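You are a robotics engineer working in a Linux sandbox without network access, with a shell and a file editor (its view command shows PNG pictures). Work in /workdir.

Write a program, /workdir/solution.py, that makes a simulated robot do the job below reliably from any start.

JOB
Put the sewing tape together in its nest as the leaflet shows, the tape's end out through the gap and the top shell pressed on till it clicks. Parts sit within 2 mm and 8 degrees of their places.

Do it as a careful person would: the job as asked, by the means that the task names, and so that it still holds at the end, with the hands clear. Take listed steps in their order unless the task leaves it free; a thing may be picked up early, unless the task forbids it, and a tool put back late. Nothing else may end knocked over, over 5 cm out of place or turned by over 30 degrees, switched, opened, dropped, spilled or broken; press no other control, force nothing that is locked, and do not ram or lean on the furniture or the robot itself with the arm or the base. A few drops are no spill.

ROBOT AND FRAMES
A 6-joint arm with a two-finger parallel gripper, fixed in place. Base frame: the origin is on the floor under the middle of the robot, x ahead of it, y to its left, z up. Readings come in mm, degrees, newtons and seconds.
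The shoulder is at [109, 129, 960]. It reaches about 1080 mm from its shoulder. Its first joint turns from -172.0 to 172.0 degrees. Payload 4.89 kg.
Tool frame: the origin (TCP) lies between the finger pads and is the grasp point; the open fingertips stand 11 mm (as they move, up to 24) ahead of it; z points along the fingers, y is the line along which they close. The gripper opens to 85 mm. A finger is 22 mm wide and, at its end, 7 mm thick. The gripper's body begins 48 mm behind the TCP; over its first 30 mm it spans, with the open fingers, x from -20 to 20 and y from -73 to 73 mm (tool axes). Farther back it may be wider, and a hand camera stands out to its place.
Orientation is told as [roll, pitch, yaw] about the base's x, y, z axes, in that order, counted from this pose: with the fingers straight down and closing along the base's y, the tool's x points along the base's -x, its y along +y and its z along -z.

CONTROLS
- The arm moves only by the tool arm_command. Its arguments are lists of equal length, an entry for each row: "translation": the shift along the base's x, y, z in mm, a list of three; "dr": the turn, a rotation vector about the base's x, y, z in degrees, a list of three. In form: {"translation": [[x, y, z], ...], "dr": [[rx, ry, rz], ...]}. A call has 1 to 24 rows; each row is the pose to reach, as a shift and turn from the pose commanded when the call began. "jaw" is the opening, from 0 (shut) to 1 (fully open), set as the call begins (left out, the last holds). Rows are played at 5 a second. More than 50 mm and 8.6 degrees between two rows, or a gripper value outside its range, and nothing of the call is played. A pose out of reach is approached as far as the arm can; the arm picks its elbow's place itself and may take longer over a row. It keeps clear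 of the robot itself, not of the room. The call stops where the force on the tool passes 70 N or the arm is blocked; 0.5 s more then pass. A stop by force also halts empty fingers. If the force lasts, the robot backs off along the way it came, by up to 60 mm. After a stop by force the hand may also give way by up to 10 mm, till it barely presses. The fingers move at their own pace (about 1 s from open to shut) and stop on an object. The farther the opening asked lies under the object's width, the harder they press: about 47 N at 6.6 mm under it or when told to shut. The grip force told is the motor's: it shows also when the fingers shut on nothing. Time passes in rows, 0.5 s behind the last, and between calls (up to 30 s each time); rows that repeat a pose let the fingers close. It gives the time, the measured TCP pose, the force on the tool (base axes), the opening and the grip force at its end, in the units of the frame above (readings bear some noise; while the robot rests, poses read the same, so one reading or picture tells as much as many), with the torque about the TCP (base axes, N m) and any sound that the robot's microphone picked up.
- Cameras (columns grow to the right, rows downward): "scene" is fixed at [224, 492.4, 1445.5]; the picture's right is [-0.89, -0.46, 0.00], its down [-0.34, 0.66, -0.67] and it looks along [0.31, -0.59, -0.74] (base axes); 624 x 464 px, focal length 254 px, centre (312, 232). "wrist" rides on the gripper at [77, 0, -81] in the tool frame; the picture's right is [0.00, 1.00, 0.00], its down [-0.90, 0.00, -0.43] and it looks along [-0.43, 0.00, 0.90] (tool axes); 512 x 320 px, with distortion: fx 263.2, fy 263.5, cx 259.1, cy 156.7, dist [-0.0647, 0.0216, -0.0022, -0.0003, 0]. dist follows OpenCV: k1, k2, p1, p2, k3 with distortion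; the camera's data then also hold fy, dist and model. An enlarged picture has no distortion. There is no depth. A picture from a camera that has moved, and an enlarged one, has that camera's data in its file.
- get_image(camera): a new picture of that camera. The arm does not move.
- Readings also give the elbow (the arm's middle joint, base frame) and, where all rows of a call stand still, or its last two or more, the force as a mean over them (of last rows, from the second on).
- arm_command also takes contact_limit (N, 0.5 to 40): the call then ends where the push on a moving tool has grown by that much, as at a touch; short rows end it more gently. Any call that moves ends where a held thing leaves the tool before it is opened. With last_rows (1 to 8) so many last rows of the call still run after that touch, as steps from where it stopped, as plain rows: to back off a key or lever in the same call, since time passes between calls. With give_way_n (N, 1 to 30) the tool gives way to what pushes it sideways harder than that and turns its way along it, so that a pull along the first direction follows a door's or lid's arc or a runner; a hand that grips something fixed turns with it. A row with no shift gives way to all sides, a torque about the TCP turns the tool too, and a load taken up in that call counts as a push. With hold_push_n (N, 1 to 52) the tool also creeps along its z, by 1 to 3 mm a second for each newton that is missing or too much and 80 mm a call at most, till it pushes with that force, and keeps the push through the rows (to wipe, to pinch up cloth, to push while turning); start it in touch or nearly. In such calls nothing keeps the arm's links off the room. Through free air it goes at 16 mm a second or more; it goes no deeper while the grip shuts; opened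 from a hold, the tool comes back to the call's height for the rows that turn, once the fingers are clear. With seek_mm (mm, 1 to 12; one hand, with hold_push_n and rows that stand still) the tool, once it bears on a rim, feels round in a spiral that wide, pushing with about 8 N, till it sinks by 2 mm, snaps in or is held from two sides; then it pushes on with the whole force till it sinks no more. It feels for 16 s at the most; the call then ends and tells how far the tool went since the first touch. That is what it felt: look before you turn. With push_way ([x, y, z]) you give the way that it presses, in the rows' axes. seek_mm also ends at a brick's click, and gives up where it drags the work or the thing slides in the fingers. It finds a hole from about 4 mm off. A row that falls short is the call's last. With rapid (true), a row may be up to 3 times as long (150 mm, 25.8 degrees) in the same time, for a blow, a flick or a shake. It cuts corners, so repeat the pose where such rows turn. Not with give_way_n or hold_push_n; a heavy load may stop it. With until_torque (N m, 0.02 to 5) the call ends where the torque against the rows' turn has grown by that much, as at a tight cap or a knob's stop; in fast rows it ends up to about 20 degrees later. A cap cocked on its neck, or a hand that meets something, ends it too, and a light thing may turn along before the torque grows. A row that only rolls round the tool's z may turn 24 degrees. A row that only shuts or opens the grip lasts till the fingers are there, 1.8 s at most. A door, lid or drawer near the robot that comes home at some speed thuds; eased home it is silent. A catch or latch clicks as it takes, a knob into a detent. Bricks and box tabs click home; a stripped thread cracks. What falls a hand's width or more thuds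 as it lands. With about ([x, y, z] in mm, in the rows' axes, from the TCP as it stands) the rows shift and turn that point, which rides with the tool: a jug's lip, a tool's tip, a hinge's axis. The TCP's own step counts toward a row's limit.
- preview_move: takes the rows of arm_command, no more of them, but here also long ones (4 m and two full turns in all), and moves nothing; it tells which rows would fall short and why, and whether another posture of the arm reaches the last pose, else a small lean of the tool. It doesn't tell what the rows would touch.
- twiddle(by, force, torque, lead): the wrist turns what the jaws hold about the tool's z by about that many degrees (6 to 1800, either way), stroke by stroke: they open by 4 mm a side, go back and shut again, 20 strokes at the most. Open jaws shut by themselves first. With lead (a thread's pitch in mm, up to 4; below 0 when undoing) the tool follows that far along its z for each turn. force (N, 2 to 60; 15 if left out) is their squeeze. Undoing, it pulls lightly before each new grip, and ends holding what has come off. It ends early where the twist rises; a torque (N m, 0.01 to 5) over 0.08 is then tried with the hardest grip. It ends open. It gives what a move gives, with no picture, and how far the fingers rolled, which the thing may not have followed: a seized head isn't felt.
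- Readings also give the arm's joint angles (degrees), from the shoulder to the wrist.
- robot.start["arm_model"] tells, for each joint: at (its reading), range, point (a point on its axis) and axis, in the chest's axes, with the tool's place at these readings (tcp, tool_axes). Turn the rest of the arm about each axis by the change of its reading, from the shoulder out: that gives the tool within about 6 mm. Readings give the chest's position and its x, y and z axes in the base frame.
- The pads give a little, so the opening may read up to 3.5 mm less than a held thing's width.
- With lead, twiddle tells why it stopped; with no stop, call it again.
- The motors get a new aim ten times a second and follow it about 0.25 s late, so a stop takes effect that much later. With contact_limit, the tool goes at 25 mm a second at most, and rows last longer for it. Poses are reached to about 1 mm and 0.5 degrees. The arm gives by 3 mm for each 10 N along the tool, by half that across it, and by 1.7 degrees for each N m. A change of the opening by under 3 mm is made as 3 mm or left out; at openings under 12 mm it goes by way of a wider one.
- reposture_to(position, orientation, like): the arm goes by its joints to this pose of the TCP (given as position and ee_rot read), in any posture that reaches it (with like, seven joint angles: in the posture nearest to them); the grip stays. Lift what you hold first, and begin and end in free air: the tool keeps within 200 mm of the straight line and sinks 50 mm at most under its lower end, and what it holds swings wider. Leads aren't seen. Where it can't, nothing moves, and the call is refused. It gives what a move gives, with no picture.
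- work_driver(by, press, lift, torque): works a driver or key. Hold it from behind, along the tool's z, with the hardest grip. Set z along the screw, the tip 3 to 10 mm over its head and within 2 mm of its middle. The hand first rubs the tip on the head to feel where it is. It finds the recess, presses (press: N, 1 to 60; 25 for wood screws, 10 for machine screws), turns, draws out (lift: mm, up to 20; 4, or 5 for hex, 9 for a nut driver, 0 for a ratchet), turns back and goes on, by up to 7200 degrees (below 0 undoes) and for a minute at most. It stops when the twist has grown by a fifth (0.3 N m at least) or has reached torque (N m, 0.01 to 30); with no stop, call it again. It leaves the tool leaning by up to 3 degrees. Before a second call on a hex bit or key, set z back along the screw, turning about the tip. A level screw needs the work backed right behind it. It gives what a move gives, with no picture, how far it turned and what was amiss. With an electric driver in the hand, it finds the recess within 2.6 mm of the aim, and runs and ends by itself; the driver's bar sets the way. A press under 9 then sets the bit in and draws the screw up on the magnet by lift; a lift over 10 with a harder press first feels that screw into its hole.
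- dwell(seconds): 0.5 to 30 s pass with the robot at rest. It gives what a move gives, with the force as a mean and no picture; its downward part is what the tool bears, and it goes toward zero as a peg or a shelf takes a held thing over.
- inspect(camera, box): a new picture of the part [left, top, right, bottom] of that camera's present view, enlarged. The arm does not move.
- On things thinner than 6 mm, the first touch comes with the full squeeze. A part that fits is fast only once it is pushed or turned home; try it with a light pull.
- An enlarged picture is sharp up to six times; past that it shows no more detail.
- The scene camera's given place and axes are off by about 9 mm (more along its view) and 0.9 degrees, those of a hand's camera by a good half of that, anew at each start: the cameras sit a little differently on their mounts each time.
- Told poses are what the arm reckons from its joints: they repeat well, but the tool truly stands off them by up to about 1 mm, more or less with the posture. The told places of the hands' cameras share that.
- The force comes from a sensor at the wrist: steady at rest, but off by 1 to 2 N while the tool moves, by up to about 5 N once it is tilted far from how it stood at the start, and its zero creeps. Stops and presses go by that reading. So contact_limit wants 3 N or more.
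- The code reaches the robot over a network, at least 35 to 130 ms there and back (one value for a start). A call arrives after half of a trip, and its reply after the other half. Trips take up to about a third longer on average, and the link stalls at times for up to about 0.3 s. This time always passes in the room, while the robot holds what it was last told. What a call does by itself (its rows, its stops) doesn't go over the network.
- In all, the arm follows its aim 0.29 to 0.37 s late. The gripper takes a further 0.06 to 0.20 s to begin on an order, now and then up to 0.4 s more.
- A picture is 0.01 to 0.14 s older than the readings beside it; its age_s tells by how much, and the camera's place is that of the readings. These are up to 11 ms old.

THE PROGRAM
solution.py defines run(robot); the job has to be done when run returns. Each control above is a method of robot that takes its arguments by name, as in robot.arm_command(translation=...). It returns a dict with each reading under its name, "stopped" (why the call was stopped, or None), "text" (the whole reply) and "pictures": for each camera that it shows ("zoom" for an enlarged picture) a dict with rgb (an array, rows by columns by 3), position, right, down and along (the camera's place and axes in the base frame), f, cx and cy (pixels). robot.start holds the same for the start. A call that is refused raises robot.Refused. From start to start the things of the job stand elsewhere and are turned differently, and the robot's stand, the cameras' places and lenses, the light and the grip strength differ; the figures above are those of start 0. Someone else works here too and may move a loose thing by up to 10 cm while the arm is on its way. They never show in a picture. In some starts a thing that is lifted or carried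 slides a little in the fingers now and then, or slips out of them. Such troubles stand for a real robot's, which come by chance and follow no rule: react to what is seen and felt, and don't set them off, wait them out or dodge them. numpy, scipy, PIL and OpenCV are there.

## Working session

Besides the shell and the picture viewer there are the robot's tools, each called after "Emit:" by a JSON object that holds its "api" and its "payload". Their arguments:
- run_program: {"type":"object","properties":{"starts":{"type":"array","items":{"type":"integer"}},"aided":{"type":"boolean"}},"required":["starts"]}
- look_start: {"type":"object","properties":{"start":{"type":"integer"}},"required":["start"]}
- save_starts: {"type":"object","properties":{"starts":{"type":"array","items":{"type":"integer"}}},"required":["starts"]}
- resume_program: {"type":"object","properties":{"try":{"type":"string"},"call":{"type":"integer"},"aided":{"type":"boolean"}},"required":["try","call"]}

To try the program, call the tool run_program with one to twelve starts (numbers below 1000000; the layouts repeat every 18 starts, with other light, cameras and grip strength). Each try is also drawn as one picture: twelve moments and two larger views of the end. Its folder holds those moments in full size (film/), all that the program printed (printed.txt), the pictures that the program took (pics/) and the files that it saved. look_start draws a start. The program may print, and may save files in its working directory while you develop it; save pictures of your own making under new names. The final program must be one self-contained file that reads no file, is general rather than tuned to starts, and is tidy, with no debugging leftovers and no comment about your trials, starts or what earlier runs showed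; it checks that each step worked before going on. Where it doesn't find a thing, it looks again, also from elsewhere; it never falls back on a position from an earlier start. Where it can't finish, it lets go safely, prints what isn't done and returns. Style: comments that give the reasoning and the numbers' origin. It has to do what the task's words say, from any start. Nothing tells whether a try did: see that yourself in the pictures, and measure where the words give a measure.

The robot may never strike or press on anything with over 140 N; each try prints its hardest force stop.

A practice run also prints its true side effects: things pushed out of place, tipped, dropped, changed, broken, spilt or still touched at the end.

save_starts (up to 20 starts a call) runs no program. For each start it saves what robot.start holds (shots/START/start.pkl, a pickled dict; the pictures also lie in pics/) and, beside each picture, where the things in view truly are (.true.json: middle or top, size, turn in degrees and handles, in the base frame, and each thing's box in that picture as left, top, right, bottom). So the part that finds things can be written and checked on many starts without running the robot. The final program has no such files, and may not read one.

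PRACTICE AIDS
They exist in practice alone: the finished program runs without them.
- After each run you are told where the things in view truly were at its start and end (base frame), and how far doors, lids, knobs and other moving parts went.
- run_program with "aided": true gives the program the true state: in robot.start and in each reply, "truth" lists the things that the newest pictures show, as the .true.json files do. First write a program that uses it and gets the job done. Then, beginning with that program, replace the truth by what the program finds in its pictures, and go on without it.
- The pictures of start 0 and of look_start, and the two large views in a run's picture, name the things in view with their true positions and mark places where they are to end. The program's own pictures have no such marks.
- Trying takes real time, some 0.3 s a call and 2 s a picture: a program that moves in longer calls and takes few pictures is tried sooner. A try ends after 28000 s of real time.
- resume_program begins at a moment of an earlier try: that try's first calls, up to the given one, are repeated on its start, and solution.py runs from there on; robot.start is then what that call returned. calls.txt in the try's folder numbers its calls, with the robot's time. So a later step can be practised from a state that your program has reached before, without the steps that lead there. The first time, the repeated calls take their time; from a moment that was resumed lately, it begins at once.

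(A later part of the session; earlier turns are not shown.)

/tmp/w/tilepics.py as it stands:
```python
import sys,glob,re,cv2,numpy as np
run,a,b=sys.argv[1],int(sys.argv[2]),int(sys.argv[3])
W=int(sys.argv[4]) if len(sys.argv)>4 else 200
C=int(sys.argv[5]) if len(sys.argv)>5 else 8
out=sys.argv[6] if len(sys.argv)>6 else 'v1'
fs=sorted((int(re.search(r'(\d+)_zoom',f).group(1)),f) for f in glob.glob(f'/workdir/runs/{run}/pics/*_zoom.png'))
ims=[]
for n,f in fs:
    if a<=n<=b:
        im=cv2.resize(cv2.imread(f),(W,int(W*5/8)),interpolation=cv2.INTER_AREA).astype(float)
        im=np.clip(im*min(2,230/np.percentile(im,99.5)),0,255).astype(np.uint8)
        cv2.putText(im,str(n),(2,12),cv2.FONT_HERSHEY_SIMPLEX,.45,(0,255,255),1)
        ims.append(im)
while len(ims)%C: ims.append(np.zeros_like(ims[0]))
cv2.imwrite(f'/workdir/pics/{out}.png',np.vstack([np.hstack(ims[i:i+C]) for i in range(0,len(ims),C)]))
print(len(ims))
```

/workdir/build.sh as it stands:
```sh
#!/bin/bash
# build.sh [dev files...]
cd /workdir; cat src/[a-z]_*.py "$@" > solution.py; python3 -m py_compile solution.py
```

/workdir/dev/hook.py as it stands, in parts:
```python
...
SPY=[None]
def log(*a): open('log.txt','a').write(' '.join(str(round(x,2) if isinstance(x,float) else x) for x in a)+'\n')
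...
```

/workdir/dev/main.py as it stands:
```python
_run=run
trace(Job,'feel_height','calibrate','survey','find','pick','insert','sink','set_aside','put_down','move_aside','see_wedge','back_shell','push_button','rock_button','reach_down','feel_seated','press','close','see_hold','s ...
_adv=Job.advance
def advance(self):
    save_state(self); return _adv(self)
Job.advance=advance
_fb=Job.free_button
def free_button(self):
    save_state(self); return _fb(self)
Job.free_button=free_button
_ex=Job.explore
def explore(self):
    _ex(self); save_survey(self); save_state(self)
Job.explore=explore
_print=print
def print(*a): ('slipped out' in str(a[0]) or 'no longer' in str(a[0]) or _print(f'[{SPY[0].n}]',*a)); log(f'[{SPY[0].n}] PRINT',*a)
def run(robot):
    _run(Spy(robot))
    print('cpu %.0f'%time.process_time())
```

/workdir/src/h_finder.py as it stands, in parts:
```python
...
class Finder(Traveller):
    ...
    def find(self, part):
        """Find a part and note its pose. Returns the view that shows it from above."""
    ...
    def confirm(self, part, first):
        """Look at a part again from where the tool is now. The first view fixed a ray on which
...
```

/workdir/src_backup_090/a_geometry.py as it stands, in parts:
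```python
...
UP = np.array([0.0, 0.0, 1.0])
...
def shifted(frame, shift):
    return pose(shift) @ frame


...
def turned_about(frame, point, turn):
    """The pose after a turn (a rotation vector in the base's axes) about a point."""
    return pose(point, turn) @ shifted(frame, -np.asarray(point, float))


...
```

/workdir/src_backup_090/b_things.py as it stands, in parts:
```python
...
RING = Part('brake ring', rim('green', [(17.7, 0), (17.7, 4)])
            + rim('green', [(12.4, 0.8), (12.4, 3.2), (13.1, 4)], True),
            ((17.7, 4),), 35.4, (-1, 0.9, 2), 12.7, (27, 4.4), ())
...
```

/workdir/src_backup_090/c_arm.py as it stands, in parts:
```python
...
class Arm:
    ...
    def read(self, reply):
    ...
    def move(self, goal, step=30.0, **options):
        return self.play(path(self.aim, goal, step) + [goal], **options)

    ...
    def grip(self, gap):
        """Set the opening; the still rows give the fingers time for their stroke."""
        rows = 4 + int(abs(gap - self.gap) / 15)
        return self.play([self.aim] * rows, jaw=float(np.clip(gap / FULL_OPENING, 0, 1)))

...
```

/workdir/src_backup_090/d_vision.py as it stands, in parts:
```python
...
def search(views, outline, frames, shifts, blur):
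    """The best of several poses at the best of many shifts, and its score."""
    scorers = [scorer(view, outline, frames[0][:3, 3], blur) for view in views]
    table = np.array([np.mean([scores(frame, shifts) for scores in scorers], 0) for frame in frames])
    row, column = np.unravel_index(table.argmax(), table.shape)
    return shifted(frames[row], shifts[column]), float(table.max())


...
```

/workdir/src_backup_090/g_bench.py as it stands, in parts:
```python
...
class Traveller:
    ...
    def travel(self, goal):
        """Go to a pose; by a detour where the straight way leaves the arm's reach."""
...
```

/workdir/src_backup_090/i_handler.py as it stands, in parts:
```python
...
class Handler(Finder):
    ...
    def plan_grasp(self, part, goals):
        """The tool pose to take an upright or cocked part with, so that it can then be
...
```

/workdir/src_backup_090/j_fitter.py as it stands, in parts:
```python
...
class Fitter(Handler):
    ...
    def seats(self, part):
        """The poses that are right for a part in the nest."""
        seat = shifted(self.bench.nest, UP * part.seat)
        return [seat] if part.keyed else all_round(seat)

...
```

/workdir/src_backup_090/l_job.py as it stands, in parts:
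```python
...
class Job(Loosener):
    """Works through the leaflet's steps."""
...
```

```bash
cd /workdir && for f in runs/0[6-8]*/log.txt; do awk -v F=$f '/> pick brake ring/{f=1} f&&/confirm brake ring \[/&&!c{c=$0} f&&/< reach_down/{getline; print F; print "   ",substr(c,index(c,"ring")+5,110); print "   ",substr($0,index($0,"->"),100); exit}' $f; done | python3 -c "
import sys,re
L=sys.stdin.read().split('\n')
for i in range(0,len(L)-2,3):
    try:
        s=int(re.search(r'start(\d+)',L[i]).group(1))
        z=float(re.findall(r'[-\d.]+',L[i+1])[2]); m=re.search(r'match ([\d.]+)',L[i+1]).group(1)
        n=re.findall(r'-?\d+\.\d+',L[i+2])
        print(s%18,L[i][5:17],'seen z',z,'match',m,'tcp z',n[2],'lean',n[4],'gap',n[-2],'g',n[-1])
    except Exception as e: pass
" | sort -n | awk '{print}' | cut -c1-110 | awk '$12+0>5 || NR%5==0'
```

```text
1 060_start73/ seen z 748.47 match 0.60 tcp z 770.3 lean 0.0 gap 35.4 g 21.2
2 068_start110 seen z 749.53 match 0.68 tcp z 772.0 lean -0.2 gap 35.6 g 16.9
3 082_start129 seen z 748.56 match 0.64 tcp z 770.4 lean -0.1 gap 35.6 g 16.5
4 060_start76/ seen z 749.09 match 0.67 tcp z 773.2 lean 31.9 gap 35.2 g 19.0
4 068_start112 seen z 748.86 match 0.12 tcp z 773.6 lean 32.1 gap 35.3 g 19.0
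4 069_start130 seen z 748.02 match 0.61 tcp z 771.6 lean 38.1 gap 36.0 g 17.8
4 071_start130 seen z 738.02 match 0.56 tcp z 756.7 lean -20.0 gap 35.6 g 18.0
4 082_start148 seen z 751.26 match 0.26 tcp z 774.2 lean 43.7 gap 35.8 g 17.8
5 086_start149 seen z 748.81 match 0.57 tcp z 771.1 lean 0.0 gap 36.0 g 20.3
6 068_start114 seen z 750.35 match 0.56 tcp z 774.7 lean 18.2 gap 36.0 g 19.3
6 086_start150 seen z 749.5 match 0.33 tcp z 773.8 lean 18.2 gap 35.3 g 16.4
7 060_start79/ seen z 749.91 match 0.25 tcp z 773.8 lean 10.3 gap 35.3 g 16.2
7 069_start115 seen z 748.78 match 0.49 tcp z 772.1 lean 9.9 gap 35.1 g 19.8
7 082_start133 seen z 748.88 match 0.44 tcp z 772.2 lean 10.2 gap 35.2 g 19.8
7 086_start151 seen z 750.09 match 0.39 tcp z 773.6 lean 10.0 gap 35.2 g 18.1
8 068_start116 seen z 749.26 match 0.44 tcp z 772.3 lean 10.2 gap 36.0 g 18.5
8 069_start134 seen z 749.62 match 0.23 tcp z 773.2 lean 10.0 gap 36.0 g 17.2
9 060_start81/ seen z 749.41 match 0.57 tcp z 773.4 lean 18.0 gap 35.9 g 16.8
9 069_start117 seen z 749.21 match 0.35 tcp z 778.1 lean 18.4 gap 30.0 g 1.9
9 082_start135 seen z 749.75 match 0.24 tcp z 774.4 lean 26.1 gap 35.9 g 21.3
10 069_start118 seen z 748.84 match 0.74 tcp z 772.8 lean 10.2 gap 35.1 g 18.6
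10 082_start136 seen z 749.56 match 0.60 tcp z 773.6 lean 9.7 gap 35.1 g 18.8
11 082_start137 seen z 748.84 match 0.55 tcp z 771.3 lean -0.1 gap 36.0 g 19.1
12 069_start120 seen z 749.59 match 0.24 tcp z 774.0 lean 26.0 gap 35.6 g 17.2
12 082_start138 seen z 749.66 match 0.15 tcp z 773.6 lean 26.0 gap 35.6 g 18.5
13 086_start139 seen z 749.79 match 0.67 tcp z 772.0 lean 0.0 gap 36.0 g 19.7
15 082_start123 seen z 748.39 match 0.21 tcp z 770.6 lean 0.0 gap 35.7 g 17.7
16 086_start142 seen z 749.0 match 0.67 tcp z 771.6 lean 0.0 gap 35.6 g 18.6
```

```bash
cd /workdir && awk '/> pick brake ring/{f=1} f' runs/069_start117/log.txt | cut -c1-200 | head -14; grep -h "confirm brake ring \[" runs/0[6-9]*/log.txt | python3 -c "
import sys,re,numpy as np
R=[]
L=sys.stdin.read().strip().split('\n')
for a,b in zip(L[::2],L[1::2]):
    f=lambda l:[float(x) for x in re.findall(r'[-\d.]+',l[l.index('ring')+4:l.index('yaw')])]
    t=re.search(r'\], \[([\d.]+), ([\d.]+)\]',a)
    if t and float(t.group(1))==749: R.append((f(a)[0],f(a)[2]-749))
R=np.array(R); 
for lo,hi in((0,930),(930,1100)):
    e=np.sort(R[(R[:,0]>lo)&(R[:,0]<hi),1]); print(lo,hi,len(e),e.round(1))
"
```

```text
[482] > pick brake ring
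      483 t=825.8 rows=4 {'jaw': 0.487} -> [916.9, 336.9, 810.5] [0.0, 11.2, 144.7] F=[-0.4, -0.3, -0.2] gap=41.3 g=0.0  
      484 t=827.9 rows=5  -> [965.3, 305.9, 800.4] [-0.2, 17.8, 144.6] F=[-0.6, -0.2, -0.1] gap=41.3 g=0.0  
[484] > confirm brake ring
[486] #145 confirm brake ring [966.82 305.   749.21] yaw -0.0 slant 0.0 match 0.35 ('| true', [967.0, 306.0, 751.0], [749.0, 753.0], 18.0, 0)
[486] #146 confirm brake ring [967.1  305.17 749.03] yaw 0.0 slant 0.3 match 0.59 ('| true', [967.0, 306.0, 751.0], [749.0, 753.0], 18.0, 0)
      487 t=830.8 rows=2  -> [965.0, 306.1, 782.0] [0.1, 18.1, 145.1] F=[-0.1, 0.0, -0.6] gap=41.3 g=0.1  
[487] > reach_down brake ring
      488 t=832.7 rows=6 {'contact_limit': 3.5} -> [965.2, 306.0, 773.7] [0.0, 18.1, 145.1] F=[-0.6, -0.2, -0.2] gap=41.3 g=0.0  
[488] < reach_down 0.0
      489 t=833.9 rows=4 {'jaw': 0.369} -> [965.4, 307.1, 778.1] [-0.1, 18.4, 145.0] F=[-1.4, -0.6, 3.6] gap=30.0 g=1.9 stopped in row 1: the held thing left the tool; th 
      490 t=835.8 rows=4 {'jaw': 0.487} -> [965.6, 307.0, 777.7] [0.1, 18.1, 145.1] F=[-0.2, -0.2, -0.5] gap=41.7 g=0.0  
[490] ! pick: the fingers did not close on the brake ring
[490] PRINT the fingers did not close on the brake ring; trying again
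0 930 42 [-0.6 -0.5 -0.5 -0.4 -0.3 -0.2 -0.2 -0.1 -0.1 -0.1 -0.  -0.   0.   0.1
  0.1  0.1  0.1  0.1  0.1  0.2  0.2  0.2  0.2  0.2  0.3  0.4  0.4  0.4
  0.5  0.5  0.5  0.5  0.5  0.5  0.6  0.7  0.8  0.8  1.   1.2  1.3  1.9]
930 1100 28 [-1.  -0.7 -0.5 -0.3 -0.2 -0.2 -0.2 -0.1 -0.1  0.1  0.2  0.3  0.4  0.5
  0.6  0.6  0.6  0.6  0.7  0.7  0.7  0.8  0.8  0.9  1.1  1.4  1.7  2.3]
```

```bash
cd /workdir && cat > dev/t_ring_pop.py <<'EOF'


# ======== development: grip the ring over and over, with errors ========
def assemble(self):
    self.explore()
    arm=self.arm; rng=np.random.default_rng(int(arm.tool[0,3]*1000)%100000)
    first=self.find(RING)
    t=SPY[0].T['brake ring']
    self.bench.places[RING][2,3]=749.0
    tool=self.plan_grasp(RING,self.seats(RING)); arm.grip(41.4); self.travel(shifted(tool,UP*26)); self.confirm(RING,first)
    self.bench.places[RING][2,3]=749.0+self.bench.height-730
    tool=self.plan_grasp(RING,self.seats(RING)); arm.move(shifted(tool,UP*10))
    n=[0,0]
    for i in range(80):
        dy,dz=rng.uniform(-1.5,1.5),rng.uniform(-0.5,1.5); two=i%2
        arm.move(shifted(tool,dy*tool[:3,1]+UP*dz))
        if two: arm.grip(36.4)
        st=arm.grip(31.4); g=(arm.gap,arm.squeeze)
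        log('TRY',i,'two',two,dy,dz,g,st)
        if st or arm.squeeze<6:
            print('POP',i,'two',two,'dy %.1f dz %.1f'%(dy,dz),g,'lean %.0f'%np.degrees(np.arcsin(self.arm.aim[2,0]))); arm.robot.get_image(camera='wrist'); arm.grip(41.4); break
        n[two]+=1
        arm.grip(41.4)
    print('ok',n)
Job.assemble=assemble
EOF
./build.sh dev/hook.py dev/t_ring_pop.py dev/main.py
```

```text
(no output)
```

Emit:
{"api": "run_program", "payload": {"starts": [186,168,117,150,135,151], "aided": true}}

```text
start 186: the program ran to its end; ended at 568 s after 351 calls; force stops 0; side effects: none; picture: runs/096_start186/film.png
truly, at the start (base frame, mm): lower tape shell middle [573.0, 120.0, 740.0], turned 97.0 degrees; spring drum middle [593.0, 321.0, 734.0], turned 99.0 degrees; tape spool middle [574.0, 256.0, 737.0], turned 116.0 degrees; brake ring middle [974.0, 332.0, 751.0], turned -12.0 degrees; rewind button middle [869.0, 171.0, 735.0], turned 26.0 degrees; top tape shell middle [762.0, 182.0, 738.0], turned -102.0 degrees; sewing tape leaflet middle [730.0, 535.0, 863.0], turned -10.0 degrees
truly, at the end (base frame, mm): lower tape shell middle [573.0, 120.0, 740.0], turned 97.0 degrees; tape spool middle [574.0, 256.0, 737.0], turned 116.0 degrees; brake ring middle [977.0, 334.0, 751.0], turned -9.0 degrees; rewind button middle [869.0, 171.0, 735.0], turned 26.0 degrees; top tape shell middle [762.0, 182.0, 738.0], turned -102.0 degrees; small parts board middle [945.0, 312.0, 741.0], turned -12.0 degrees; press ram middle [1177.0, 327.0, 797.0], turned 0.0 degrees; eyelet die middle [1177.0, 265.0, 754.0], turned 0.0 degrees; clamp knob middle [1233.0, 326.0, 763.0], turned 0.0 degrees; tooling rack middle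 [1205.0, 265.0, 752.0], turned 0.0 degrees; stop screw middle [1233.0, 264.0, 759.0], turned 0.0 degrees; return spring middle [1205.0, 205.0, 755.0], turned 0.0 degrees; sewing tape leaflet middle [730.0, 535.0, 863.0], turned -10.0 degrees; die shoe middle [1310.0, 176.0, 735.0], turned 0.0 degrees
[350] ok [40, 40]
[350] The sewing tape is put together and its top shell is pressed home.
[351] cpu 28

start 168: the program ran to its end; ended at 576 s after 352 calls; force stops 0; side effects: none; picture: runs/096_start168/film.png
truly, at the start (base frame, mm): lower tape shell middle [573.0, 120.0, 740.0], turned 97.0 degrees; spring drum middle [593.0, 321.0, 734.0], turned 99.0 degrees; tape spool middle [574.0, 256.0, 737.0], turned 116.0 degrees; brake ring middle [974.0, 332.0, 751.0], turned -12.0 degrees; button spring middle [675.0, 255.0, 733.0], turned 166.0 degrees; rewind button middle [869.0, 171.0, 735.0], turned 26.0 degrees; top tape shell middle [762.0, 182.0, 738.0], turned -102.0 degrees
truly, at the end (base frame, mm): lower tape shell middle [573.0, 120.0, 740.0], turned 97.0 degrees; tape spool middle [574.0, 256.0, 737.0], turned 116.0 degrees; brake ring middle [974.0, 334.0, 751.0], turned -9.0 degrees; rewind button middle [869.0, 171.0, 735.0], turned 26.0 degrees; top tape shell middle [762.0, 182.0, 738.0], turned -102.0 degrees; small parts board middle [945.0, 311.0, 741.0], turned -12.0 degrees; press ram middle [1177.0, 327.0, 797.0], turned 0.0 degrees; eyelet die middle [1177.0, 265.0, 754.0], turned 0.0 degrees; clamp knob middle [1233.0, 326.0, 763.0], turned 0.0 degrees; tooling rack middle [1205.0, 265.0, 752.0], turned 0.0 degrees; stop screw middle [1233.0, 264.0, 759.0], turned 0.0 degrees; return spring middle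 [1205.0, 205.0, 755.0], turned 0.0 degrees; sewing tape leaflet middle [730.0, 535.0, 863.0], turned -10.0 degrees; die shoe middle [1310.0, 176.0, 735.0], turned 0.0 degrees
[351] ok [40, 40]
[351] The sewing tape is put together and its top shell is pressed home.
[352] cpu 28

start 117: the program ran to its end; ended at 119 s after 75 calls; force stops 0; side effects: none; picture: runs/096_start117/film.png
truly, at the start (base frame, mm): lower tape shell middle [806.0, 97.0, 740.0], turned -140.0 degrees; spring drum middle [847.0, 173.0, 734.0], turned -158.0 degrees; tape spool middle [759.0, 325.0, 737.0], turned 175.0 degrees; brake ring middle [967.0, 306.0, 751.0], turned 18.0 degrees; button spring middle [517.0, 224.0, 733.0], turned -71.0 degrees; rewind button middle [700.0, 345.0, 748.0], turned 62.0 degrees; top tape shell middle [678.0, 335.0, 738.0], turned 24.0 degrees
truly, at the end (base frame, mm): lower tape shell middle [806.0, 97.0, 740.0], turned -140.0 degrees; spring drum middle [847.0, 173.0, 734.0], turned -158.0 degrees; tape spool middle [759.0, 325.0, 737.0], turned 175.0 degrees; brake ring middle [960.0, 309.0, 751.0], turned 35.0 degrees; rewind button middle [700.0, 345.0, 748.0], turned 62.0 degrees; top tape shell middle [678.0, 335.0, 738.0], turned 24.0 degrees; small parts board middle [953.0, 272.0, 741.0], turned 18.0 degrees; press ram middle [1177.0, 277.0, 797.0], turned 0.0 degrees; eyelet die middle [1177.0, 215.0, 754.0], turned 0.0 degrees; clamp knob middle [1233.0, 277.0, 763.0], turned 0.0 degrees; tooling rack middle [1205.0, 215.0, 752.0], turned 0.0 degrees; stop screw middle [1233.0, 215.0, 759.0], turned 0.0 degrees; sewing tape leaflet middle [721.0, 500.0, 863.0], turned 5.0 degrees; return spring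 middle [1205.0, 155.0, 755.0], turned 0.0 degrees; die shoe middle [1310.0, 127.0, 735.0], turned 0.0 degrees
[72] POP 0 two 0 dy -0.4 dz 1.0 (31.6, 0.0) lean 18
[74] ok [0, 0]
[74] The sewing tape is put together and its top shell is pressed home.
[75] cpu 27

start 150: the program ran to its end; ended at 585 s after 351 calls; force stops 0; side effects: none; picture: runs/096_start150/film.png
truly, at the start (base frame, mm): lower tape shell middle [573.0, 120.0, 740.0], turned 97.0 degrees; spring drum middle [593.0, 321.0, 734.0], turned 99.0 degrees; tape spool middle [574.0, 256.0, 737.0], turned 116.0 degrees; brake ring middle [974.0, 332.0, 751.0], turned -12.0 degrees; button spring middle [675.0, 255.0, 733.0], turned 166.0 degrees; rewind button middle [869.0, 171.0, 735.0], turned 26.0 degrees; top tape shell middle [762.0, 182.0, 738.0], turned -102.0 degrees
truly, at the end (base frame, mm): lower tape shell middle [573.0, 120.0, 740.0], turned 97.0 degrees; spring drum middle [593.0, 321.0, 734.0], turned 99.0 degrees; tape spool middle [574.0, 256.0, 737.0], turned 116.0 degrees; brake ring middle [975.0, 332.0, 751.0], turned -9.0 degrees; rewind button middle [869.0, 171.0, 735.0], turned 26.0 degrees; top tape shell middle [762.0, 182.0, 738.0], turned -102.0 degrees; small parts board middle [944.0, 310.0, 741.0], turned -12.0 degrees; press ram middle [1177.0, 327.0, 797.0], turned 0.0 degrees; eyelet die middle [1177.0, 265.0, 754.0], turned 0.0 degrees; clamp knob middle [1233.0, 326.0, 763.0], turned 0.0 degrees; tooling rack middle [1205.0, 265.0, 752.0], turned 0.0 degrees; stop screw middle [1233.0, 264.0, 759.0], turned 0.0 degrees; return spring middle [1205.0, 205.0, 755.0], turned 0.0 degrees; sewing tape leaflet middle [730.0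, 535.0, 863.0], turned -10.0 degrees; die shoe middle [1310.0, 176.0, 735.0], turned 0.0 degrees
[350] ok [40, 40]
[350] The sewing tape is put together and its top shell is pressed home.
[351] cpu 27

start 135: the program ran to its end; ended at 583 s after 352 calls; force stops 0; side effects: none; picture: runs/096_start135/film.png
truly, at the start (base frame, mm): lower tape shell middle [806.0, 97.0, 740.0], turned -140.0 degrees; spring drum middle [847.0, 173.0, 734.0], turned -158.0 degrees; tape spool middle [759.0, 325.0, 737.0], turned 175.0 degrees; button spring middle [517.0, 224.0, 733.0], turned -71.0 degrees; rewind button middle [700.0, 345.0, 748.0], turned 62.0 degrees; top tape shell middle [678.0, 335.0, 738.0], turned 24.0 degrees
truly, at the end (base frame, mm): lower tape shell middle [806.0, 97.0, 740.0], turned -140.0 degrees; spring drum middle [847.0, 173.0, 734.0], turned -158.0 degrees; tape spool middle [759.0, 325.0, 737.0], turned 175.0 degrees; brake ring middle [967.0, 307.0, 751.0], turned 8.0 degrees; rewind button middle [700.0, 345.0, 748.0], turned 62.0 degrees; top tape shell middle [678.0, 335.0, 738.0], turned 24.0 degrees; small parts board middle [953.0, 272.0, 741.0], turned 18.0 degrees; press ram middle [1177.0, 277.0, 797.0], turned 0.0 degrees; eyelet die middle [1177.0, 215.0, 754.0], turned 0.0 degrees; clamp knob middle [1233.0, 277.0, 763.0], turned 0.0 degrees; tooling rack middle [1205.0, 215.0, 752.0], turned 0.0 degrees; stop screw middle [1233.0, 215.0, 759.0], turned 0.0 degrees; return spring middle [1205.0, 155.0, 755.0], turned 0.0 degrees; sewing tape leaflet middle [721.0, 500.0, 863.0], turned 5.0 degrees; die shoe middle [1310.0, 127.0, 735.0], turned 0.0 degrees
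[351] ok [40, 40]
[351] The sewing tape is put together and its top shell is pressed home.
[352] cpu 28

start 151: the program ran to its end; ended at 560 s after 352 calls; force stops 0; side effects: none; picture: runs/096_start151/film.png
truly, at the start (base frame, mm): lower tape shell middle [757.0, 64.0, 740.0], turned 128.0 degrees; tape spool middle [660.0, 116.0, 737.0], turned -41.0 degrees; top tape shell middle [851.0, 78.0, 738.0], turned -46.0 degrees; door lever middle [289.0, 722.0, 1021.0], turned to -0.0 degrees (shut 0.0, open 40.0); light switch rocker middle [650.0, 683.0, 1193.0], turned to 7.0 degrees (shut -7.0, open 7.0); sewing tape leaflet middle [773.0, 469.0, 863.0], turned 6.0 degrees
truly, at the end (base frame, mm): lower tape shell middle [757.0, 64.0, 740.0], turned 128.0 degrees; spring drum middle [939.0, 290.0, 734.0], turned 62.0 degrees; tape spool middle [660.0, 116.0, 737.0], turned -41.0 degrees; brake ring middle [992.0, 187.0, 751.0], turned 27.0 degrees; button spring middle [796.0, 311.0, 733.0], turned -55.0 degrees; rewind button middle [843.0, 111.0, 747.0], turned -83.0 degrees; top tape shell middle [851.0, 78.0, 738.0], turned -46.0 degrees; small parts board middle [983.0, 150.0, 741.0], turned 27.0 degrees; press ram middle [1227.0, 277.0, 797.0], turned 0.0 degrees; tooling rack middle [1255.0, 214.0, 752.0], turned 0.0 degrees; sewing tape leaflet middle [773.0, 469.0, 863.0], turned 6.0 degrees; die shoe middle [1360.0, 126.0, 735.0], turned 0.0 degrees
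truly, parts that move: door lever turns from 0 (shut) to 40 (open) degrees: -0 at the start, -0 to -0 on the way, -0 at the end; light switch rocker turns from -7 (shut) to 7 (open) degrees: 7 at the start, 7 to 7 on the way, 7 at the end
[350] ok [40, 40]
[350] The sewing tape is put together and its top shell is pressed home.
[352] cpu 28
```

```bash
cd /workdir && ./build.sh && cmp solution.py final_v5.py && echo same
```

```text
same
```

Emit:
{"api": "run_program", "payload": {"starts": [188,189,190,191,192,193,205,207,211,201,202,204]}}

```text
start 188: the program ran to its end; ended at 547 s after 304 calls; force stops 0; side effects: none; picture: runs/097_start188/film.png
truly, at the start (base frame, mm): lower tape shell middle [773.0, 77.0, 740.0], turned -114.0 degrees; spring drum middle [770.0, 307.0, 734.0], turned 178.0 degrees; tape spool middle [581.0, 176.0, 737.0], turned -68.0 degrees; rewind button middle [851.0, 122.0, 735.0], turned 138.0 degrees; top tape shell middle [710.0, 267.0, 738.0], turned -6.0 degrees; door lever middle [289.0, 722.0, 1021.0], turned to -0.0 degrees (shut 0.0, open 40.0)
truly, at the end (base frame, mm): lower tape shell middle [811.0, 223.0, 752.0], turned 0.0 degrees; tape spool middle [811.0, 212.0, 751.0], turned 1.0 degrees; rewind button middle [811.0, 220.0, 765.0], turned 137.0 degrees; top tape shell middle [811.0, 220.0, 757.0], turned 0.0 degrees; small parts board middle [947.0, 163.0, 741.0], turned 0.0 degrees; sewing tape leaflet middle [817.0, 492.0, 863.0], turned 11.0 degrees; press ram middle [1227.0, 277.0, 797.0], turned 0.0 degrees
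truly, parts that move: door lever turns from 0 (shut) to 40 (open) degrees: -0 at the start, -0 to -0 on the way, -0 at the end
The sewing tape is put together and its top shell is pressed home.

start 189: the program ran to its end; ended at 903 s after 497 calls; force stops 1, the hardest at 70 N; side effects: none; picture: runs/097_start189/film.png
truly, at the start (base frame, mm): lower tape shell middle [806.0, 97.0, 740.0], turned -140.0 degrees; spring drum middle [847.0, 172.0, 734.0], turned -158.0 degrees; tape spool middle [759.0, 324.0, 737.0], turned 175.0 degrees; brake ring middle [967.0, 306.0, 751.0], turned 18.0 degrees; rewind button middle [700.0, 345.0, 748.0], turned 62.0 degrees; top tape shell middle [678.0, 334.0, 738.0], turned 24.0 degrees; door lever middle [239.0, 722.0, 1021.0], turned to -0.0 degrees (shut 0.0, open 40.0)
truly, at the end (base frame, mm): lower tape shell middle [761.0, 224.0, 752.0], turned 1.0 degrees; tape spool middle [761.0, 212.0, 751.0], turned -2.0 degrees; rewind button middle [761.0, 219.0, 765.0], turned -95.0 degrees; top tape shell middle [761.0, 220.0, 757.0], turned 0.0 degrees; small parts board middle [953.0, 271.0, 741.0], turned 18.0 degrees; sewing tape leaflet middle [721.0, 499.0, 863.0], turned 5.0 degrees; press ram middle [1177.0, 277.0, 797.0], turned 0.0 degrees; eyelet die middle [1177.0, 215.0, 754.0], turned 0.0 degrees
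truly, parts that move: door lever turns from 0 (shut) to 40 (open) degrees: -0 at the start, -0 to -0 on the way, -0 at the end
the arm stopped: stopped in row 4: the force on the tool passed its limit at 70 N (the readings are from after the stop); the commanded pose is now the measured one; trying again
the rewind button slipped out of the fingers; trying again
the fingers did not close on the brake ring; trying again
the fingers did not close on the rewind button; trying again
The sewing tape is put together and its top shell is pressed home.

start 190: the program ran to its end; ended at 555 s after 305 calls; force stops 0; side effects: none; picture: runs/097_start190/film.png
truly, at the start (base frame, mm): lower tape shell middle [618.0, 8.0, 740.0], turned 141.0 degrees; tape spool middle [692.0, 105.0, 737.0], turned -24.0 degrees; top tape shell middle [714.0, 211.0, 738.0], turned -176.0 degrees; door lever middle [289.0, 622.0, 1021.0], turned to -0.0 degrees (shut 0.0, open 40.0)
truly, at the end (base frame, mm): lower tape shell middle [810.0, 124.0, 752.0], turned 1.0 degrees; tape spool middle [810.0, 113.0, 751.0], turned 1.0 degrees; rewind button middle [810.0, 120.0, 765.0], turned -161.0 degrees; top tape shell middle [810.0, 120.0, 757.0], turned 0.0 degrees; small parts board middle [977.0, 157.0, 741.0], turned 10.0 degrees; sewing tape leaflet middle [898.0, 403.0, 863.0], turned -4.0 degrees; press ram middle [1227.0, 177.0, 797.0], turned 0.0 degrees
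truly, parts that move: door lever turns from 0 (shut) to 40 (open) degrees: -0 at the start, -0 to -0 on the way, -0 at the end; light switch rocker turns from -7 (shut) to 7 (open) degrees: 7 at the start, 7 to 7 on the way, 7 at the end
The sewing tape is put together and its top shell is pressed home.

start 191: the program ran to its end; ended at 566 s after 312 calls; force stops 0; side effects: none; picture: runs/097_start191/film.png
truly, at the start (base frame, mm): lower tape shell middle [488.0, 75.0, 740.0], turned -164.0 degrees; spring drum middle [962.0, 272.0, 734.0], turned 64.0 degrees; tape spool middle [633.0, 132.0, 737.0], turned 28.0 degrees; brake ring middle [939.0, 57.0, 751.0], turned -4.0 degrees; rewind button middle [842.0, 190.0, 735.0], turned 70.0 degrees; top tape shell middle [650.0, -4.0, 738.0], turned -62.0 degrees
truly, at the end (base frame, mm): lower tape shell middle [760.0, 123.0, 752.0], turned 0.0 degrees; tape spool middle [760.0, 112.0, 751.0], turned 1.0 degrees; rewind button middle [761.0, 120.0, 765.0], turned 57.0 degrees; top tape shell middle [760.0, 120.0, 757.0], turned 0.0 degrees; small parts board middle [912.0, 31.0, 741.0], turned -4.0 degrees; sewing tape leaflet middle [689.0, 393.0, 863.0], turned -7.0 degrees; press ram middle [1177.0, 177.0, 797.0], turned 0.0 degrees
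truly, parts that move: light switch rocker turns from -7 (shut) to 7 (open) degrees: 7 at the start, 7 to 7 on the way, 7 at the end
The sewing tape is put together and its top shell is pressed home.

start 192: the program ran to its end; ended at 583 s after 312 calls; force stops 0; side effects: none; picture: runs/097_start192/film.png
truly, at the start (base frame, mm): lower tape shell middle [940.0, 103.0, 740.0], turned 0.0 degrees; spring drum middle [647.0, 93.0, 734.0], turned 87.0 degrees; tape spool middle [615.0, 230.0, 737.0], turned -90.0 degrees; brake ring middle [1019.0, 249.0, 751.0], turned 8.0 degrees; rewind button middle [1014.0, 108.0, 735.0], turned -88.0 degrees; top tape shell middle [716.0, 76.0, 738.0], turned -159.0 degrees; sewing tape leaflet middle [772.0, 456.0, 863.0], turned 3.0 degrees; light switch rocker middle [650.0, 634.0, 1193.0], turned to 7.0 degrees (shut -7.0, open 7.0); door lever middle [289.0, 672.0, 1021.0], turned to -0.0 degrees (shut 0.0, open 40.0)
truly, at the end (base frame, mm): lower tape shell middle [811.0, 174.0, 752.0], turned 0.0 degrees; tape spool middle [810.0, 163.0, 751.0], turned 1.0 degrees; rewind button middle [811.0, 170.0, 765.0], turned -105.0 degrees; top tape shell middle [811.0, 170.0, 757.0], turned 2.0 degrees; small parts board middle [998.0, 218.0, 741.0], turned 8.0 degrees; sewing tape leaflet middle [772.0, 456.0, 863.0], turned 3.0 degrees; press ram middle [1227.0, 227.0, 797.0], turned 0.0 degrees
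truly, parts that move: light switch rocker turns from -7 (shut) to 7 (open) degrees: 7 at the start, 7 to 7 on the way, 7 at the end; door lever turns from 0 (shut) to 40 (open) degrees: -0 at the start, -0 to -0 on the way, -0 at the end
The sewing tape is put together and its top shell is pressed home.

start 193: the program ran to its end; ended at 1126 s after 623 calls; force stops 0; side effects: none; picture: runs/097_start193/film.png
truly, at the start (base frame, mm): lower tape shell middle [687.0, 371.0, 740.0], turned 32.0 degrees; spring drum middle [813.0, 102.0, 734.0], turned 86.0 degrees; tape spool middle [458.0, 270.0, 737.0], turned -2.0 degrees; brake ring middle [872.0, 335.0, 751.0], turned -35.0 degrees; button spring middle [613.0, 255.0, 745.0], turned 147.0 degrees; top tape shell middle [755.0, 170.0, 738.0], turned -56.0 degrees
truly, at the end (base frame, mm): lower tape shell middle [659.0, 274.0, 752.0], turned 1.0 degrees; tape spool middle [660.0, 262.0, 751.0], turned 0.0 degrees; rewind button middle [660.0, 270.0, 765.0], turned -168.0 degrees; top tape shell middle [660.0, 270.0, 757.0], turned 0.0 degrees; small parts board middle [835.0, 326.0, 741.0], turned -35.0 degrees; sewing tape leaflet middle [667.0, 549.0, 863.0], turned -7.0 degrees; press ram middle [1077.0, 327.0, 797.0], turned 0.0 degrees
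The sewing tape is put together and its top shell is pressed home.

start 205: the program ran to its end; ended at 790 s after 434 calls; force stops 0; side effects: none; picture: runs/097_start205/film.png
truly, at the start (base frame, mm): lower tape shell middle [757.0, 64.0, 740.0], turned 128.0 degrees; spring drum middle [939.0, 290.0, 734.0], turned 62.0 degrees; tape spool middle [660.0, 116.0, 737.0], turned -41.0 degrees; button spring middle [796.0, 312.0, 733.0], turned -55.0 degrees; top tape shell middle [851.0, 78.0, 738.0], turned -46.0 degrees
truly, at the end (base frame, mm): lower tape shell middle [811.0, 224.0, 752.0], turned 0.0 degrees; tape spool middle [811.0, 213.0, 751.0], turned 0.0 degrees; rewind button middle [811.0, 220.0, 765.0], turned -153.0 degrees; top tape shell middle [811.0, 220.0, 757.0], turned -1.0 degrees; small parts board middle [982.0, 150.0, 741.0], turned 27.0 degrees; sewing tape leaflet middle [773.0, 469.0, 863.0], turned 6.0 degrees; press ram middle [1227.0, 277.0, 797.0], turned 0.0 degrees
The sewing tape is put together and its top shell is pressed home.

start 207: the program ran to its end; ended at 1216 s after 710 calls; force stops 1, the hardest at 70 N; side effects: none; picture: runs/097_start207/film.png
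truly, at the start (base frame, mm): lower tape shell middle [806.0, 97.0, 740.0], turned -140.0 degrees; spring drum middle [847.0, 173.0, 734.0], turned -158.0 degrees; tape spool middle [759.0, 325.0, 737.0], turned 175.0 degrees; rewind button middle [700.0, 345.0, 748.0], turned 62.0 degrees; top tape shell middle [678.0, 335.0, 738.0], turned 24.0 degrees
truly, at the end (base frame, mm): lower tape shell middle [761.0, 224.0, 752.0], turned 0.0 degrees; tape spool middle [760.0, 212.0, 751.0], turned 0.0 degrees; rewind button middle [761.0, 220.0, 765.0], turned 31.0 degrees; top tape shell middle [761.0, 220.0, 757.0], turned 0.0 degrees; small parts board middle [953.0, 272.0, 741.0], turned 18.0 degrees; sewing tape leaflet middle [721.0, 500.0, 863.0], turned 5.0 degrees; press ram middle [1177.0, 277.0, 797.0], turned 0.0 degrees
the spring drum slipped out of the fingers; trying again
the spring drum slipped out of the fingers; trying again
the spool slipped out of the fingers; trying again
the fingers did not close on the brake ring; trying again
the fingers did not close on the brake ring; trying again
The sewing tape is put together and its top shell is pressed home.

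start 211: the program ran to its end; ended at 862 s after 503 calls; force stops 0; side effects: none; picture: runs/097_start211/film.png
truly, at the start (base frame, mm): lower tape shell middle [687.0, 371.0, 740.0], turned 32.0 degrees; spring drum middle [813.0, 102.0, 734.0], turned 86.0 degrees; tape spool middle [458.0, 270.0, 737.0], turned -2.0 degrees; brake ring middle [872.0, 334.0, 751.0], turned -36.0 degrees; button spring middle [613.0, 255.0, 745.0], turned 147.0 degrees; rewind button middle [740.0, 158.0, 747.0], turned -96.0 degrees; top tape shell middle [755.0, 170.0, 738.0], turned -56.0 degrees
truly, at the end (base frame, mm): lower tape shell middle [660.0, 273.0, 752.0], turned 1.0 degrees; tape spool middle [661.0, 262.0, 751.0], turned 2.0 degrees; rewind button middle [661.0, 269.0, 765.0], turned 72.0 degrees; top tape shell middle [661.0, 270.0, 757.0], turned 0.0 degrees; small parts board middle [835.0, 326.0, 741.0], turned -36.0 degrees; sewing tape leaflet middle [668.0, 549.0, 863.0], turned -7.0 degrees; press ram middle [1077.0, 327.0, 797.0], turned 0.0 degrees; eyelet die middle [1077.0, 265.0, 754.0], turned 0.0 degrees
The sewing tape is put together and its top shell is pressed home.

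start 201: the program ran to its end; ended at 633 s after 345 calls; force stops 0; side effects: none; picture: runs/097_start201/film.png
truly, at the start (base frame, mm): lower tape shell middle [469.0, 361.0, 740.0], turned -141.0 degrees; spring drum middle [650.0, 370.0, 734.0], turned 165.0 degrees; tape spool middle [508.0, 187.0, 737.0], turned 16.0 degrees; brake ring middle [836.0, 272.0, 751.0], turned -14.0 degrees; rewind button middle [675.0, 344.0, 735.0], turned 53.0 degrees; top tape shell middle [649.0, 148.0, 738.0], turned 135.0 degrees; sewing tape leaflet middle [606.0, 533.0, 863.0], turned -4.0 degrees; light switch rocker middle [500.0, 733.0, 1193.0], turned to 7.0 degrees (shut -7.0, open 7.0)
truly, at the end (base frame, mm): lower tape shell middle [661.0, 273.0, 752.0], turned 0.0 degrees; tape spool middle [661.0, 262.0, 751.0], turned 0.0 degrees; rewind button middle [661.0, 269.0, 765.0], turned -174.0 degrees; top tape shell middle [661.0, 270.0, 757.0], turned 1.0 degrees; small parts board middle [805.0, 251.0, 741.0], turned -14.0 degrees; sewing tape leaflet middle [606.0, 533.0, 863.0], turned -4.0 degrees; press ram middle [1077.0, 327.0, 797.0], turned 0.0 degrees; eyelet die middle [1077.0, 265.0, 754.0], turned 0.0 degrees
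truly, parts that move: light switch rocker turns from -7 (shut) to 7 (open) degrees: 7 at the start, 7 to 7 on the way, 7 at the end
The sewing tape is put together and its top shell is pressed home.

start 202: the program ran to its end; ended at 545 s after 311 calls; force stops 0; side effects: none; picture: runs/097_start202/film.png
truly, at the start (base frame, mm): lower tape shell middle [862.0, 87.0, 740.0], turned 132.0 degrees; spring drum middle [635.0, 157.0, 734.0], turned 165.0 degrees; tape spool middle [622.0, 271.0, 737.0], turned 116.0 degrees; brake ring middle [1067.0, 232.0, 751.0], turned 21.0 degrees; rewind button middle [735.0, 49.0, 735.0], turned 177.0 degrees; top tape shell middle [726.0, 315.0, 738.0], turned -68.0 degrees
truly, at the end (base frame, mm): lower tape shell middle [860.0, 223.0, 752.0], turned 0.0 degrees; tape spool middle [860.0, 212.0, 751.0], turned -1.0 degrees; rewind button middle [861.0, 220.0, 765.0], turned -138.0 degrees; top tape shell middle [860.0, 220.0, 757.0], turned 0.0 degrees; small parts board middle [1054.0, 197.0, 741.0], turned 21.0 degrees; sewing tape leaflet middle [841.0, 502.0, 863.0], turned -10.0 degrees; press ram middle [1277.0, 277.0, 797.0], turned 0.0 degrees
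The sewing tape is put together and its top shell is pressed home.

start 204: the program ran to its end; ended at 765 s after 448 calls; force stops 0; side effects: none; picture: runs/097_start204/film.png
truly, at the start (base frame, mm): lower tape shell middle [573.0, 120.0, 740.0], turned 97.0 degrees; spring drum middle [593.0, 321.0, 734.0], turned 99.0 degrees; tape spool middle [574.0, 256.0, 737.0], turned 116.0 degrees; brake ring middle [974.0, 332.0, 751.0], turned -12.0 degrees; button spring middle [675.0, 255.0, 733.0], turned 166.0 degrees; rewind button middle [869.0, 171.0, 735.0], turned 26.0 degrees; top tape shell middle [762.0, 182.0, 738.0], turned -102.0 degrees
truly, at the end (base frame, mm): lower tape shell middle [760.0, 273.0, 752.0], turned 0.0 degrees; tape spool middle [761.0, 262.0, 751.0], turned -1.0 degrees; rewind button middle [760.0, 269.0, 765.0], turned 57.0 degrees; top tape shell middle [760.0, 269.0, 757.0], turned -2.0 degrees; small parts board middle [944.0, 309.0, 741.0], turned -12.0 degrees; sewing tape leaflet middle [730.0, 535.0, 863.0], turned -10.0 degrees; press ram middle [1177.0, 327.0, 797.0], turned 0.0 degrees; eyelet die middle [1177.0, 265.0, 754.0], turned 0.0 degrees
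the lower shell does not go in; trying again
The sewing tape is put together and its top shell is pressed home.
```

```bash
cd /workdir && grep -B3 -A3 "TRY 0" runs/096_start117/log.txt | cut -c1-220; cat > dev/t_ring_pop.py <<'EOF'


# ======== development: grip the ring over and over, with errors ========
def assemble(self):
    self.explore()
    arm=self.arm; rng=np.random.default_rng(int(arm.tool[0,3]*1000)%100000)
    first=self.find(RING)
    self.bench.places[RING][2,3]=749.0
    tool=self.plan_grasp(RING,self.seats(RING)); arm.grip(41.4); self.travel(shifted(tool,UP*26)); self.confirm(RING,first)
    self.bench.places[RING][2,3]=749.0+self.bench.height-730
    tool=self.plan_grasp(RING,self.seats(RING)); arm.move(shifted(tool,UP*10))
    c=self.bench.places[RING][:3,3]
    for i in range(60):
        dy,dz,yaw=rng.uniform(-.7,.7),rng.uniform(-0.5,1.5),rng.uniform(-14,14)
        arm.move(turned_about(shifted(tool,dy*tool[:3,1]+UP*dz),c,UP*yaw)); z=arm.tool[2,3]
        st=arm.grip(31.4); g=(arm.gap,arm.squeeze)
        log('TRY',i,dy,dz,yaw,g,'rise',float(arm.tool[2,3]-z),arm.force,st)
        if st or arm.squeeze<6:
            print('POP',i,'dy %.1f dz %.1f yaw %.1f'%(dy,dz,yaw),g,'lean %.0f'%np.degrees(np.arcsin(self.arm.aim[2,0]))); arm.robot.get_image(camera='wrist'); arm.grip(41.4); break
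        arm.grip(41.4)
    print('cycles',i,'lean %.0f'%np.degrees(np.arcsin(self.arm.aim[2,0])))
Job.assemble=assemble
EOF
./build.sh dev/hook.py dev/t_ring_pop.py dev/main.py; python3 /tmp/w/tilepics.py 097_start207 520 660 160 10 v1;  python3 /tmp/w/tilepics.py 097_start204 90 260 200 8 v2
```

```text
      70 t=112.2 rows=2  -> [966.7, 303.5, 782.6] [-0.1, 17.9, -110.0] F=[-0.7, 0.1, 0.4] gap=41.7 g=0.1  
      71 t=113.4 rows=2  -> [966.7, 303.5, 773.8] [0.0, 17.9, -110.0] F=[-1.0, 0.2, 0.4] gap=41.7 g=0.1  
      72 t=115.1 rows=4 {'jaw': 0.369} -> [966.2, 303.4, 773.6] [0.1, 18.1, -110.0] F=[-0.3, -0.2, 0.6] gap=31.6 g=0.0 stopped in row 4: the held thing left the tool; th 
TRY 0 two 0 -0.35 1.04 (31.6, 0.0) stopped in row 4: the held thing left the tool; the commanded pose is now the measured one
[72] PRINT POP 0 two 0 dy -0.4 dz 1.0 (31.6, 0.0) lean 18
      74 t=116.9 rows=4 {'jaw': 0.487} -> [966.2, 303.3, 773.4] [0.1, 18.1, -110.0] F=[-0.3, -0.3, 0.6] gap=41.7 g=0.1  
[74] PRINT ok [0, 0]
40
40
```

Emit:
{"api": "run_program", "payload": {"starts": [186,207,189,150], "aided": true}}

```text
start 186: the program ran to its end; ended at 177 s after 109 calls; force stops 0; side effects: none; picture: runs/098_start186/film.png
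truly, at the start (base frame, mm): lower tape shell middle [573.0, 120.0, 740.0], turned 97.0 degrees; spring drum middle [593.0, 321.0, 734.0], turned 99.0 degrees; tape spool middle [574.0, 256.0, 737.0], turned 116.0 degrees; brake ring middle [974.0, 332.0, 751.0], turned -12.0 degrees; rewind button middle [869.0, 171.0, 735.0], turned 26.0 degrees; top tape shell middle [762.0, 182.0, 738.0], turned -102.0 degrees; sewing tape leaflet middle [730.0, 535.0, 863.0], turned -10.0 degrees
truly, at the end (base frame, mm): lower tape shell middle [573.0, 120.0, 740.0], turned 97.0 degrees; tape spool middle [574.0, 256.0, 737.0], turned 116.0 degrees; brake ring middle [980.0, 327.0, 751.0], turned -6.0 degrees; rewind button middle [869.0, 171.0, 735.0], turned 26.0 degrees; top tape shell middle [762.0, 182.0, 738.0], turned -102.0 degrees; small parts board middle [944.0, 310.0, 741.0], turned -12.0 degrees; press ram middle [1177.0, 327.0, 797.0], turned 0.0 degrees; eyelet die middle [1177.0, 265.0, 754.0], turned 0.0 degrees; clamp knob middle [1233.0, 326.0, 763.0], turned 0.0 degrees; tooling rack middle [1205.0, 265.0, 752.0], turned 0.0 degrees; stop screw middle [1233.0, 264.0, 759.0], turned 0.0 degrees; return spring middle [1205.0, 205.0, 755.0], turned 0.0 degrees; sewing tape leaflet middle [730.0, 535.0, 863.0], turned -10.0 degrees; die shoe middle [1310.0, 176.0, 735.0], turned 0.0 degrees
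[105] POP 11 dy 0.2 dz 1.1 yaw 4.0 (24.4, 0.1) lean 18
[107] cycles 11 lean 18
[107] The sewing tape is put together and its top shell is pressed home.
[109] cpu 27

start 207: the program ran to its end; ended at 168 s after 105 calls; force stops 0; side effects: none; picture: runs/098_start207/film.png
truly, at the start (base frame, mm): lower tape shell middle [806.0, 97.0, 740.0], turned -140.0 degrees; spring drum middle [847.0, 173.0, 734.0], turned -158.0 degrees; tape spool middle [759.0, 325.0, 737.0], turned 175.0 degrees; rewind button middle [700.0, 345.0, 748.0], turned 62.0 degrees; top tape shell middle [678.0, 335.0, 738.0], turned 24.0 degrees
truly, at the end (base frame, mm): lower tape shell middle [806.0, 97.0, 740.0], turned -140.0 degrees; spring drum middle [847.0, 173.0, 734.0], turned -158.0 degrees; tape spool middle [759.0, 325.0, 737.0], turned 175.0 degrees; brake ring middle [965.0, 306.0, 752.0], turned 19.0 degrees; rewind button middle [700.0, 345.0, 748.0], turned 62.0 degrees; top tape shell middle [678.0, 335.0, 738.0], turned 24.0 degrees; small parts board middle [952.0, 272.0, 741.0], turned 18.0 degrees; press ram middle [1177.0, 277.0, 797.0], turned 0.0 degrees; eyelet die middle [1177.0, 215.0, 754.0], turned 0.0 degrees; tooling rack middle [1205.0, 215.0, 752.0], turned 0.0 degrees; return spring middle [1205.0, 155.0, 755.0], turned 0.0 degrees; sewing tape leaflet middle [721.0, 500.0, 863.0], turned 5.0 degrees; die shoe middle [1310.0, 127.0, 735.0], turned 0.0 degrees
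[102] POP 10 dy -0.2 dz 1.3 yaw -1.2 (31.6, 3.1) lean 18
[104] cycles 10 lean 18
[104] The sewing tape is put together and its top shell is pressed home.
[105] cpu 27

start 189: the program ran to its end; ended at 215 s after 139 calls; force stops 0; side effects: none; picture: runs/098_start189/film.png
truly, at the start (base frame, mm): lower tape shell middle [806.0, 97.0, 740.0], turned -140.0 degrees; spring drum middle [847.0, 172.0, 734.0], turned -158.0 degrees; tape spool middle [759.0, 324.0, 737.0], turned 175.0 degrees; brake ring middle [967.0, 306.0, 751.0], turned 18.0 degrees; rewind button middle [700.0, 345.0, 748.0], turned 62.0 degrees; top tape shell middle [678.0, 334.0, 738.0], turned 24.0 degrees; door lever middle [239.0, 722.0, 1021.0], turned to -0.0 degrees (shut 0.0, open 40.0)
truly, at the end (base frame, mm): lower tape shell middle [806.0, 97.0, 740.0], turned -140.0 degrees; spring drum middle [847.0, 172.0, 734.0], turned -158.0 degrees; tape spool middle [759.0, 324.0, 737.0], turned 175.0 degrees; brake ring middle [974.0, 301.0, 751.0], turned 30.0 degrees; rewind button middle [700.0, 345.0, 748.0], turned 62.0 degrees; top tape shell middle [678.0, 334.0, 738.0], turned 24.0 degrees; small parts board middle [952.0, 272.0, 741.0], turned 19.0 degrees; press ram middle [1177.0, 277.0, 797.0], turned 0.0 degrees; eyelet die middle [1177.0, 215.0, 754.0], turned 0.0 degrees; clamp knob middle [1233.0, 276.0, 763.0], turned 0.0 degrees; tooling rack middle [1205.0, 215.0, 752.0], turned 0.0 degrees; stop screw middle [1233.0, 214.0, 759.0], turned 0.0 degrees; return spring middle [1205.0, 155.0, 755.0], turned 0.0 degrees; sewing tape leaflet middle [721.0, 499.0, 863.0], turned 5.0 degrees; die shoe middle [1310.0, 126.0, 735.0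], turned 0.0 degrees
truly, parts that move: door lever turns from 0 (shut) to 40 (open) degrees: -0 at the start, -0 to -0 on the way, -0 at the end
[135] POP 21 dy 0.4 dz 1.2 yaw 1.1 (31.2, 0.0) lean 18
[137] cycles 21 lean 18
[137] The sewing tape is put together and its top shell is pressed home.
[139] cpu 28

start 150: the program ran to its end; ended at 143 s after 88 calls; force stops 0; side effects: none; picture: runs/098_start150/film.png
truly, at the start (base frame, mm): lower tape shell middle [573.0, 120.0, 740.0], turned 97.0 degrees; spring drum middle [593.0, 321.0, 734.0], turned 99.0 degrees; tape spool middle [574.0, 256.0, 737.0], turned 116.0 degrees; brake ring middle [974.0, 332.0, 751.0], turned -12.0 degrees; button spring middle [675.0, 255.0, 733.0], turned 166.0 degrees; rewind button middle [869.0, 171.0, 735.0], turned 26.0 degrees; top tape shell middle [762.0, 182.0, 738.0], turned -102.0 degrees
truly, at the end (base frame, mm): lower tape shell middle [573.0, 120.0, 740.0], turned 97.0 degrees; spring drum middle [593.0, 321.0, 734.0], turned 99.0 degrees; tape spool middle [574.0, 256.0, 737.0], turned 116.0 degrees; brake ring middle [975.0, 332.0, 751.0], turned -13.0 degrees; top tape shell middle [762.0, 182.0, 738.0], turned -102.0 degrees; small parts board middle [944.0, 309.0, 741.0], turned -12.0 degrees; press ram middle [1177.0, 327.0, 797.0], turned 0.0 degrees; eyelet die middle [1177.0, 265.0, 754.0], turned 0.0 degrees; tooling rack middle [1205.0, 265.0, 752.0], turned 0.0 degrees; clamp knob middle [1233.0, 326.0, 763.0], turned 0.0 degrees; stop screw middle [1233.0, 264.0, 759.0], turned 0.0 degrees; return spring middle [1205.0, 205.0, 755.0], turned 0.0 degrees; sewing tape leaflet middle [730.0, 535.0, 863.0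], turned -10.0 degrees
[84] POP 4 dy 0.1 dz 1.3 yaw 9.8 (31.3, 1.9) lean 18
[86] cycles 4 lean 18
[86] The sewing tape is put together and its top shell is pressed home.
[88] cpu 27
```

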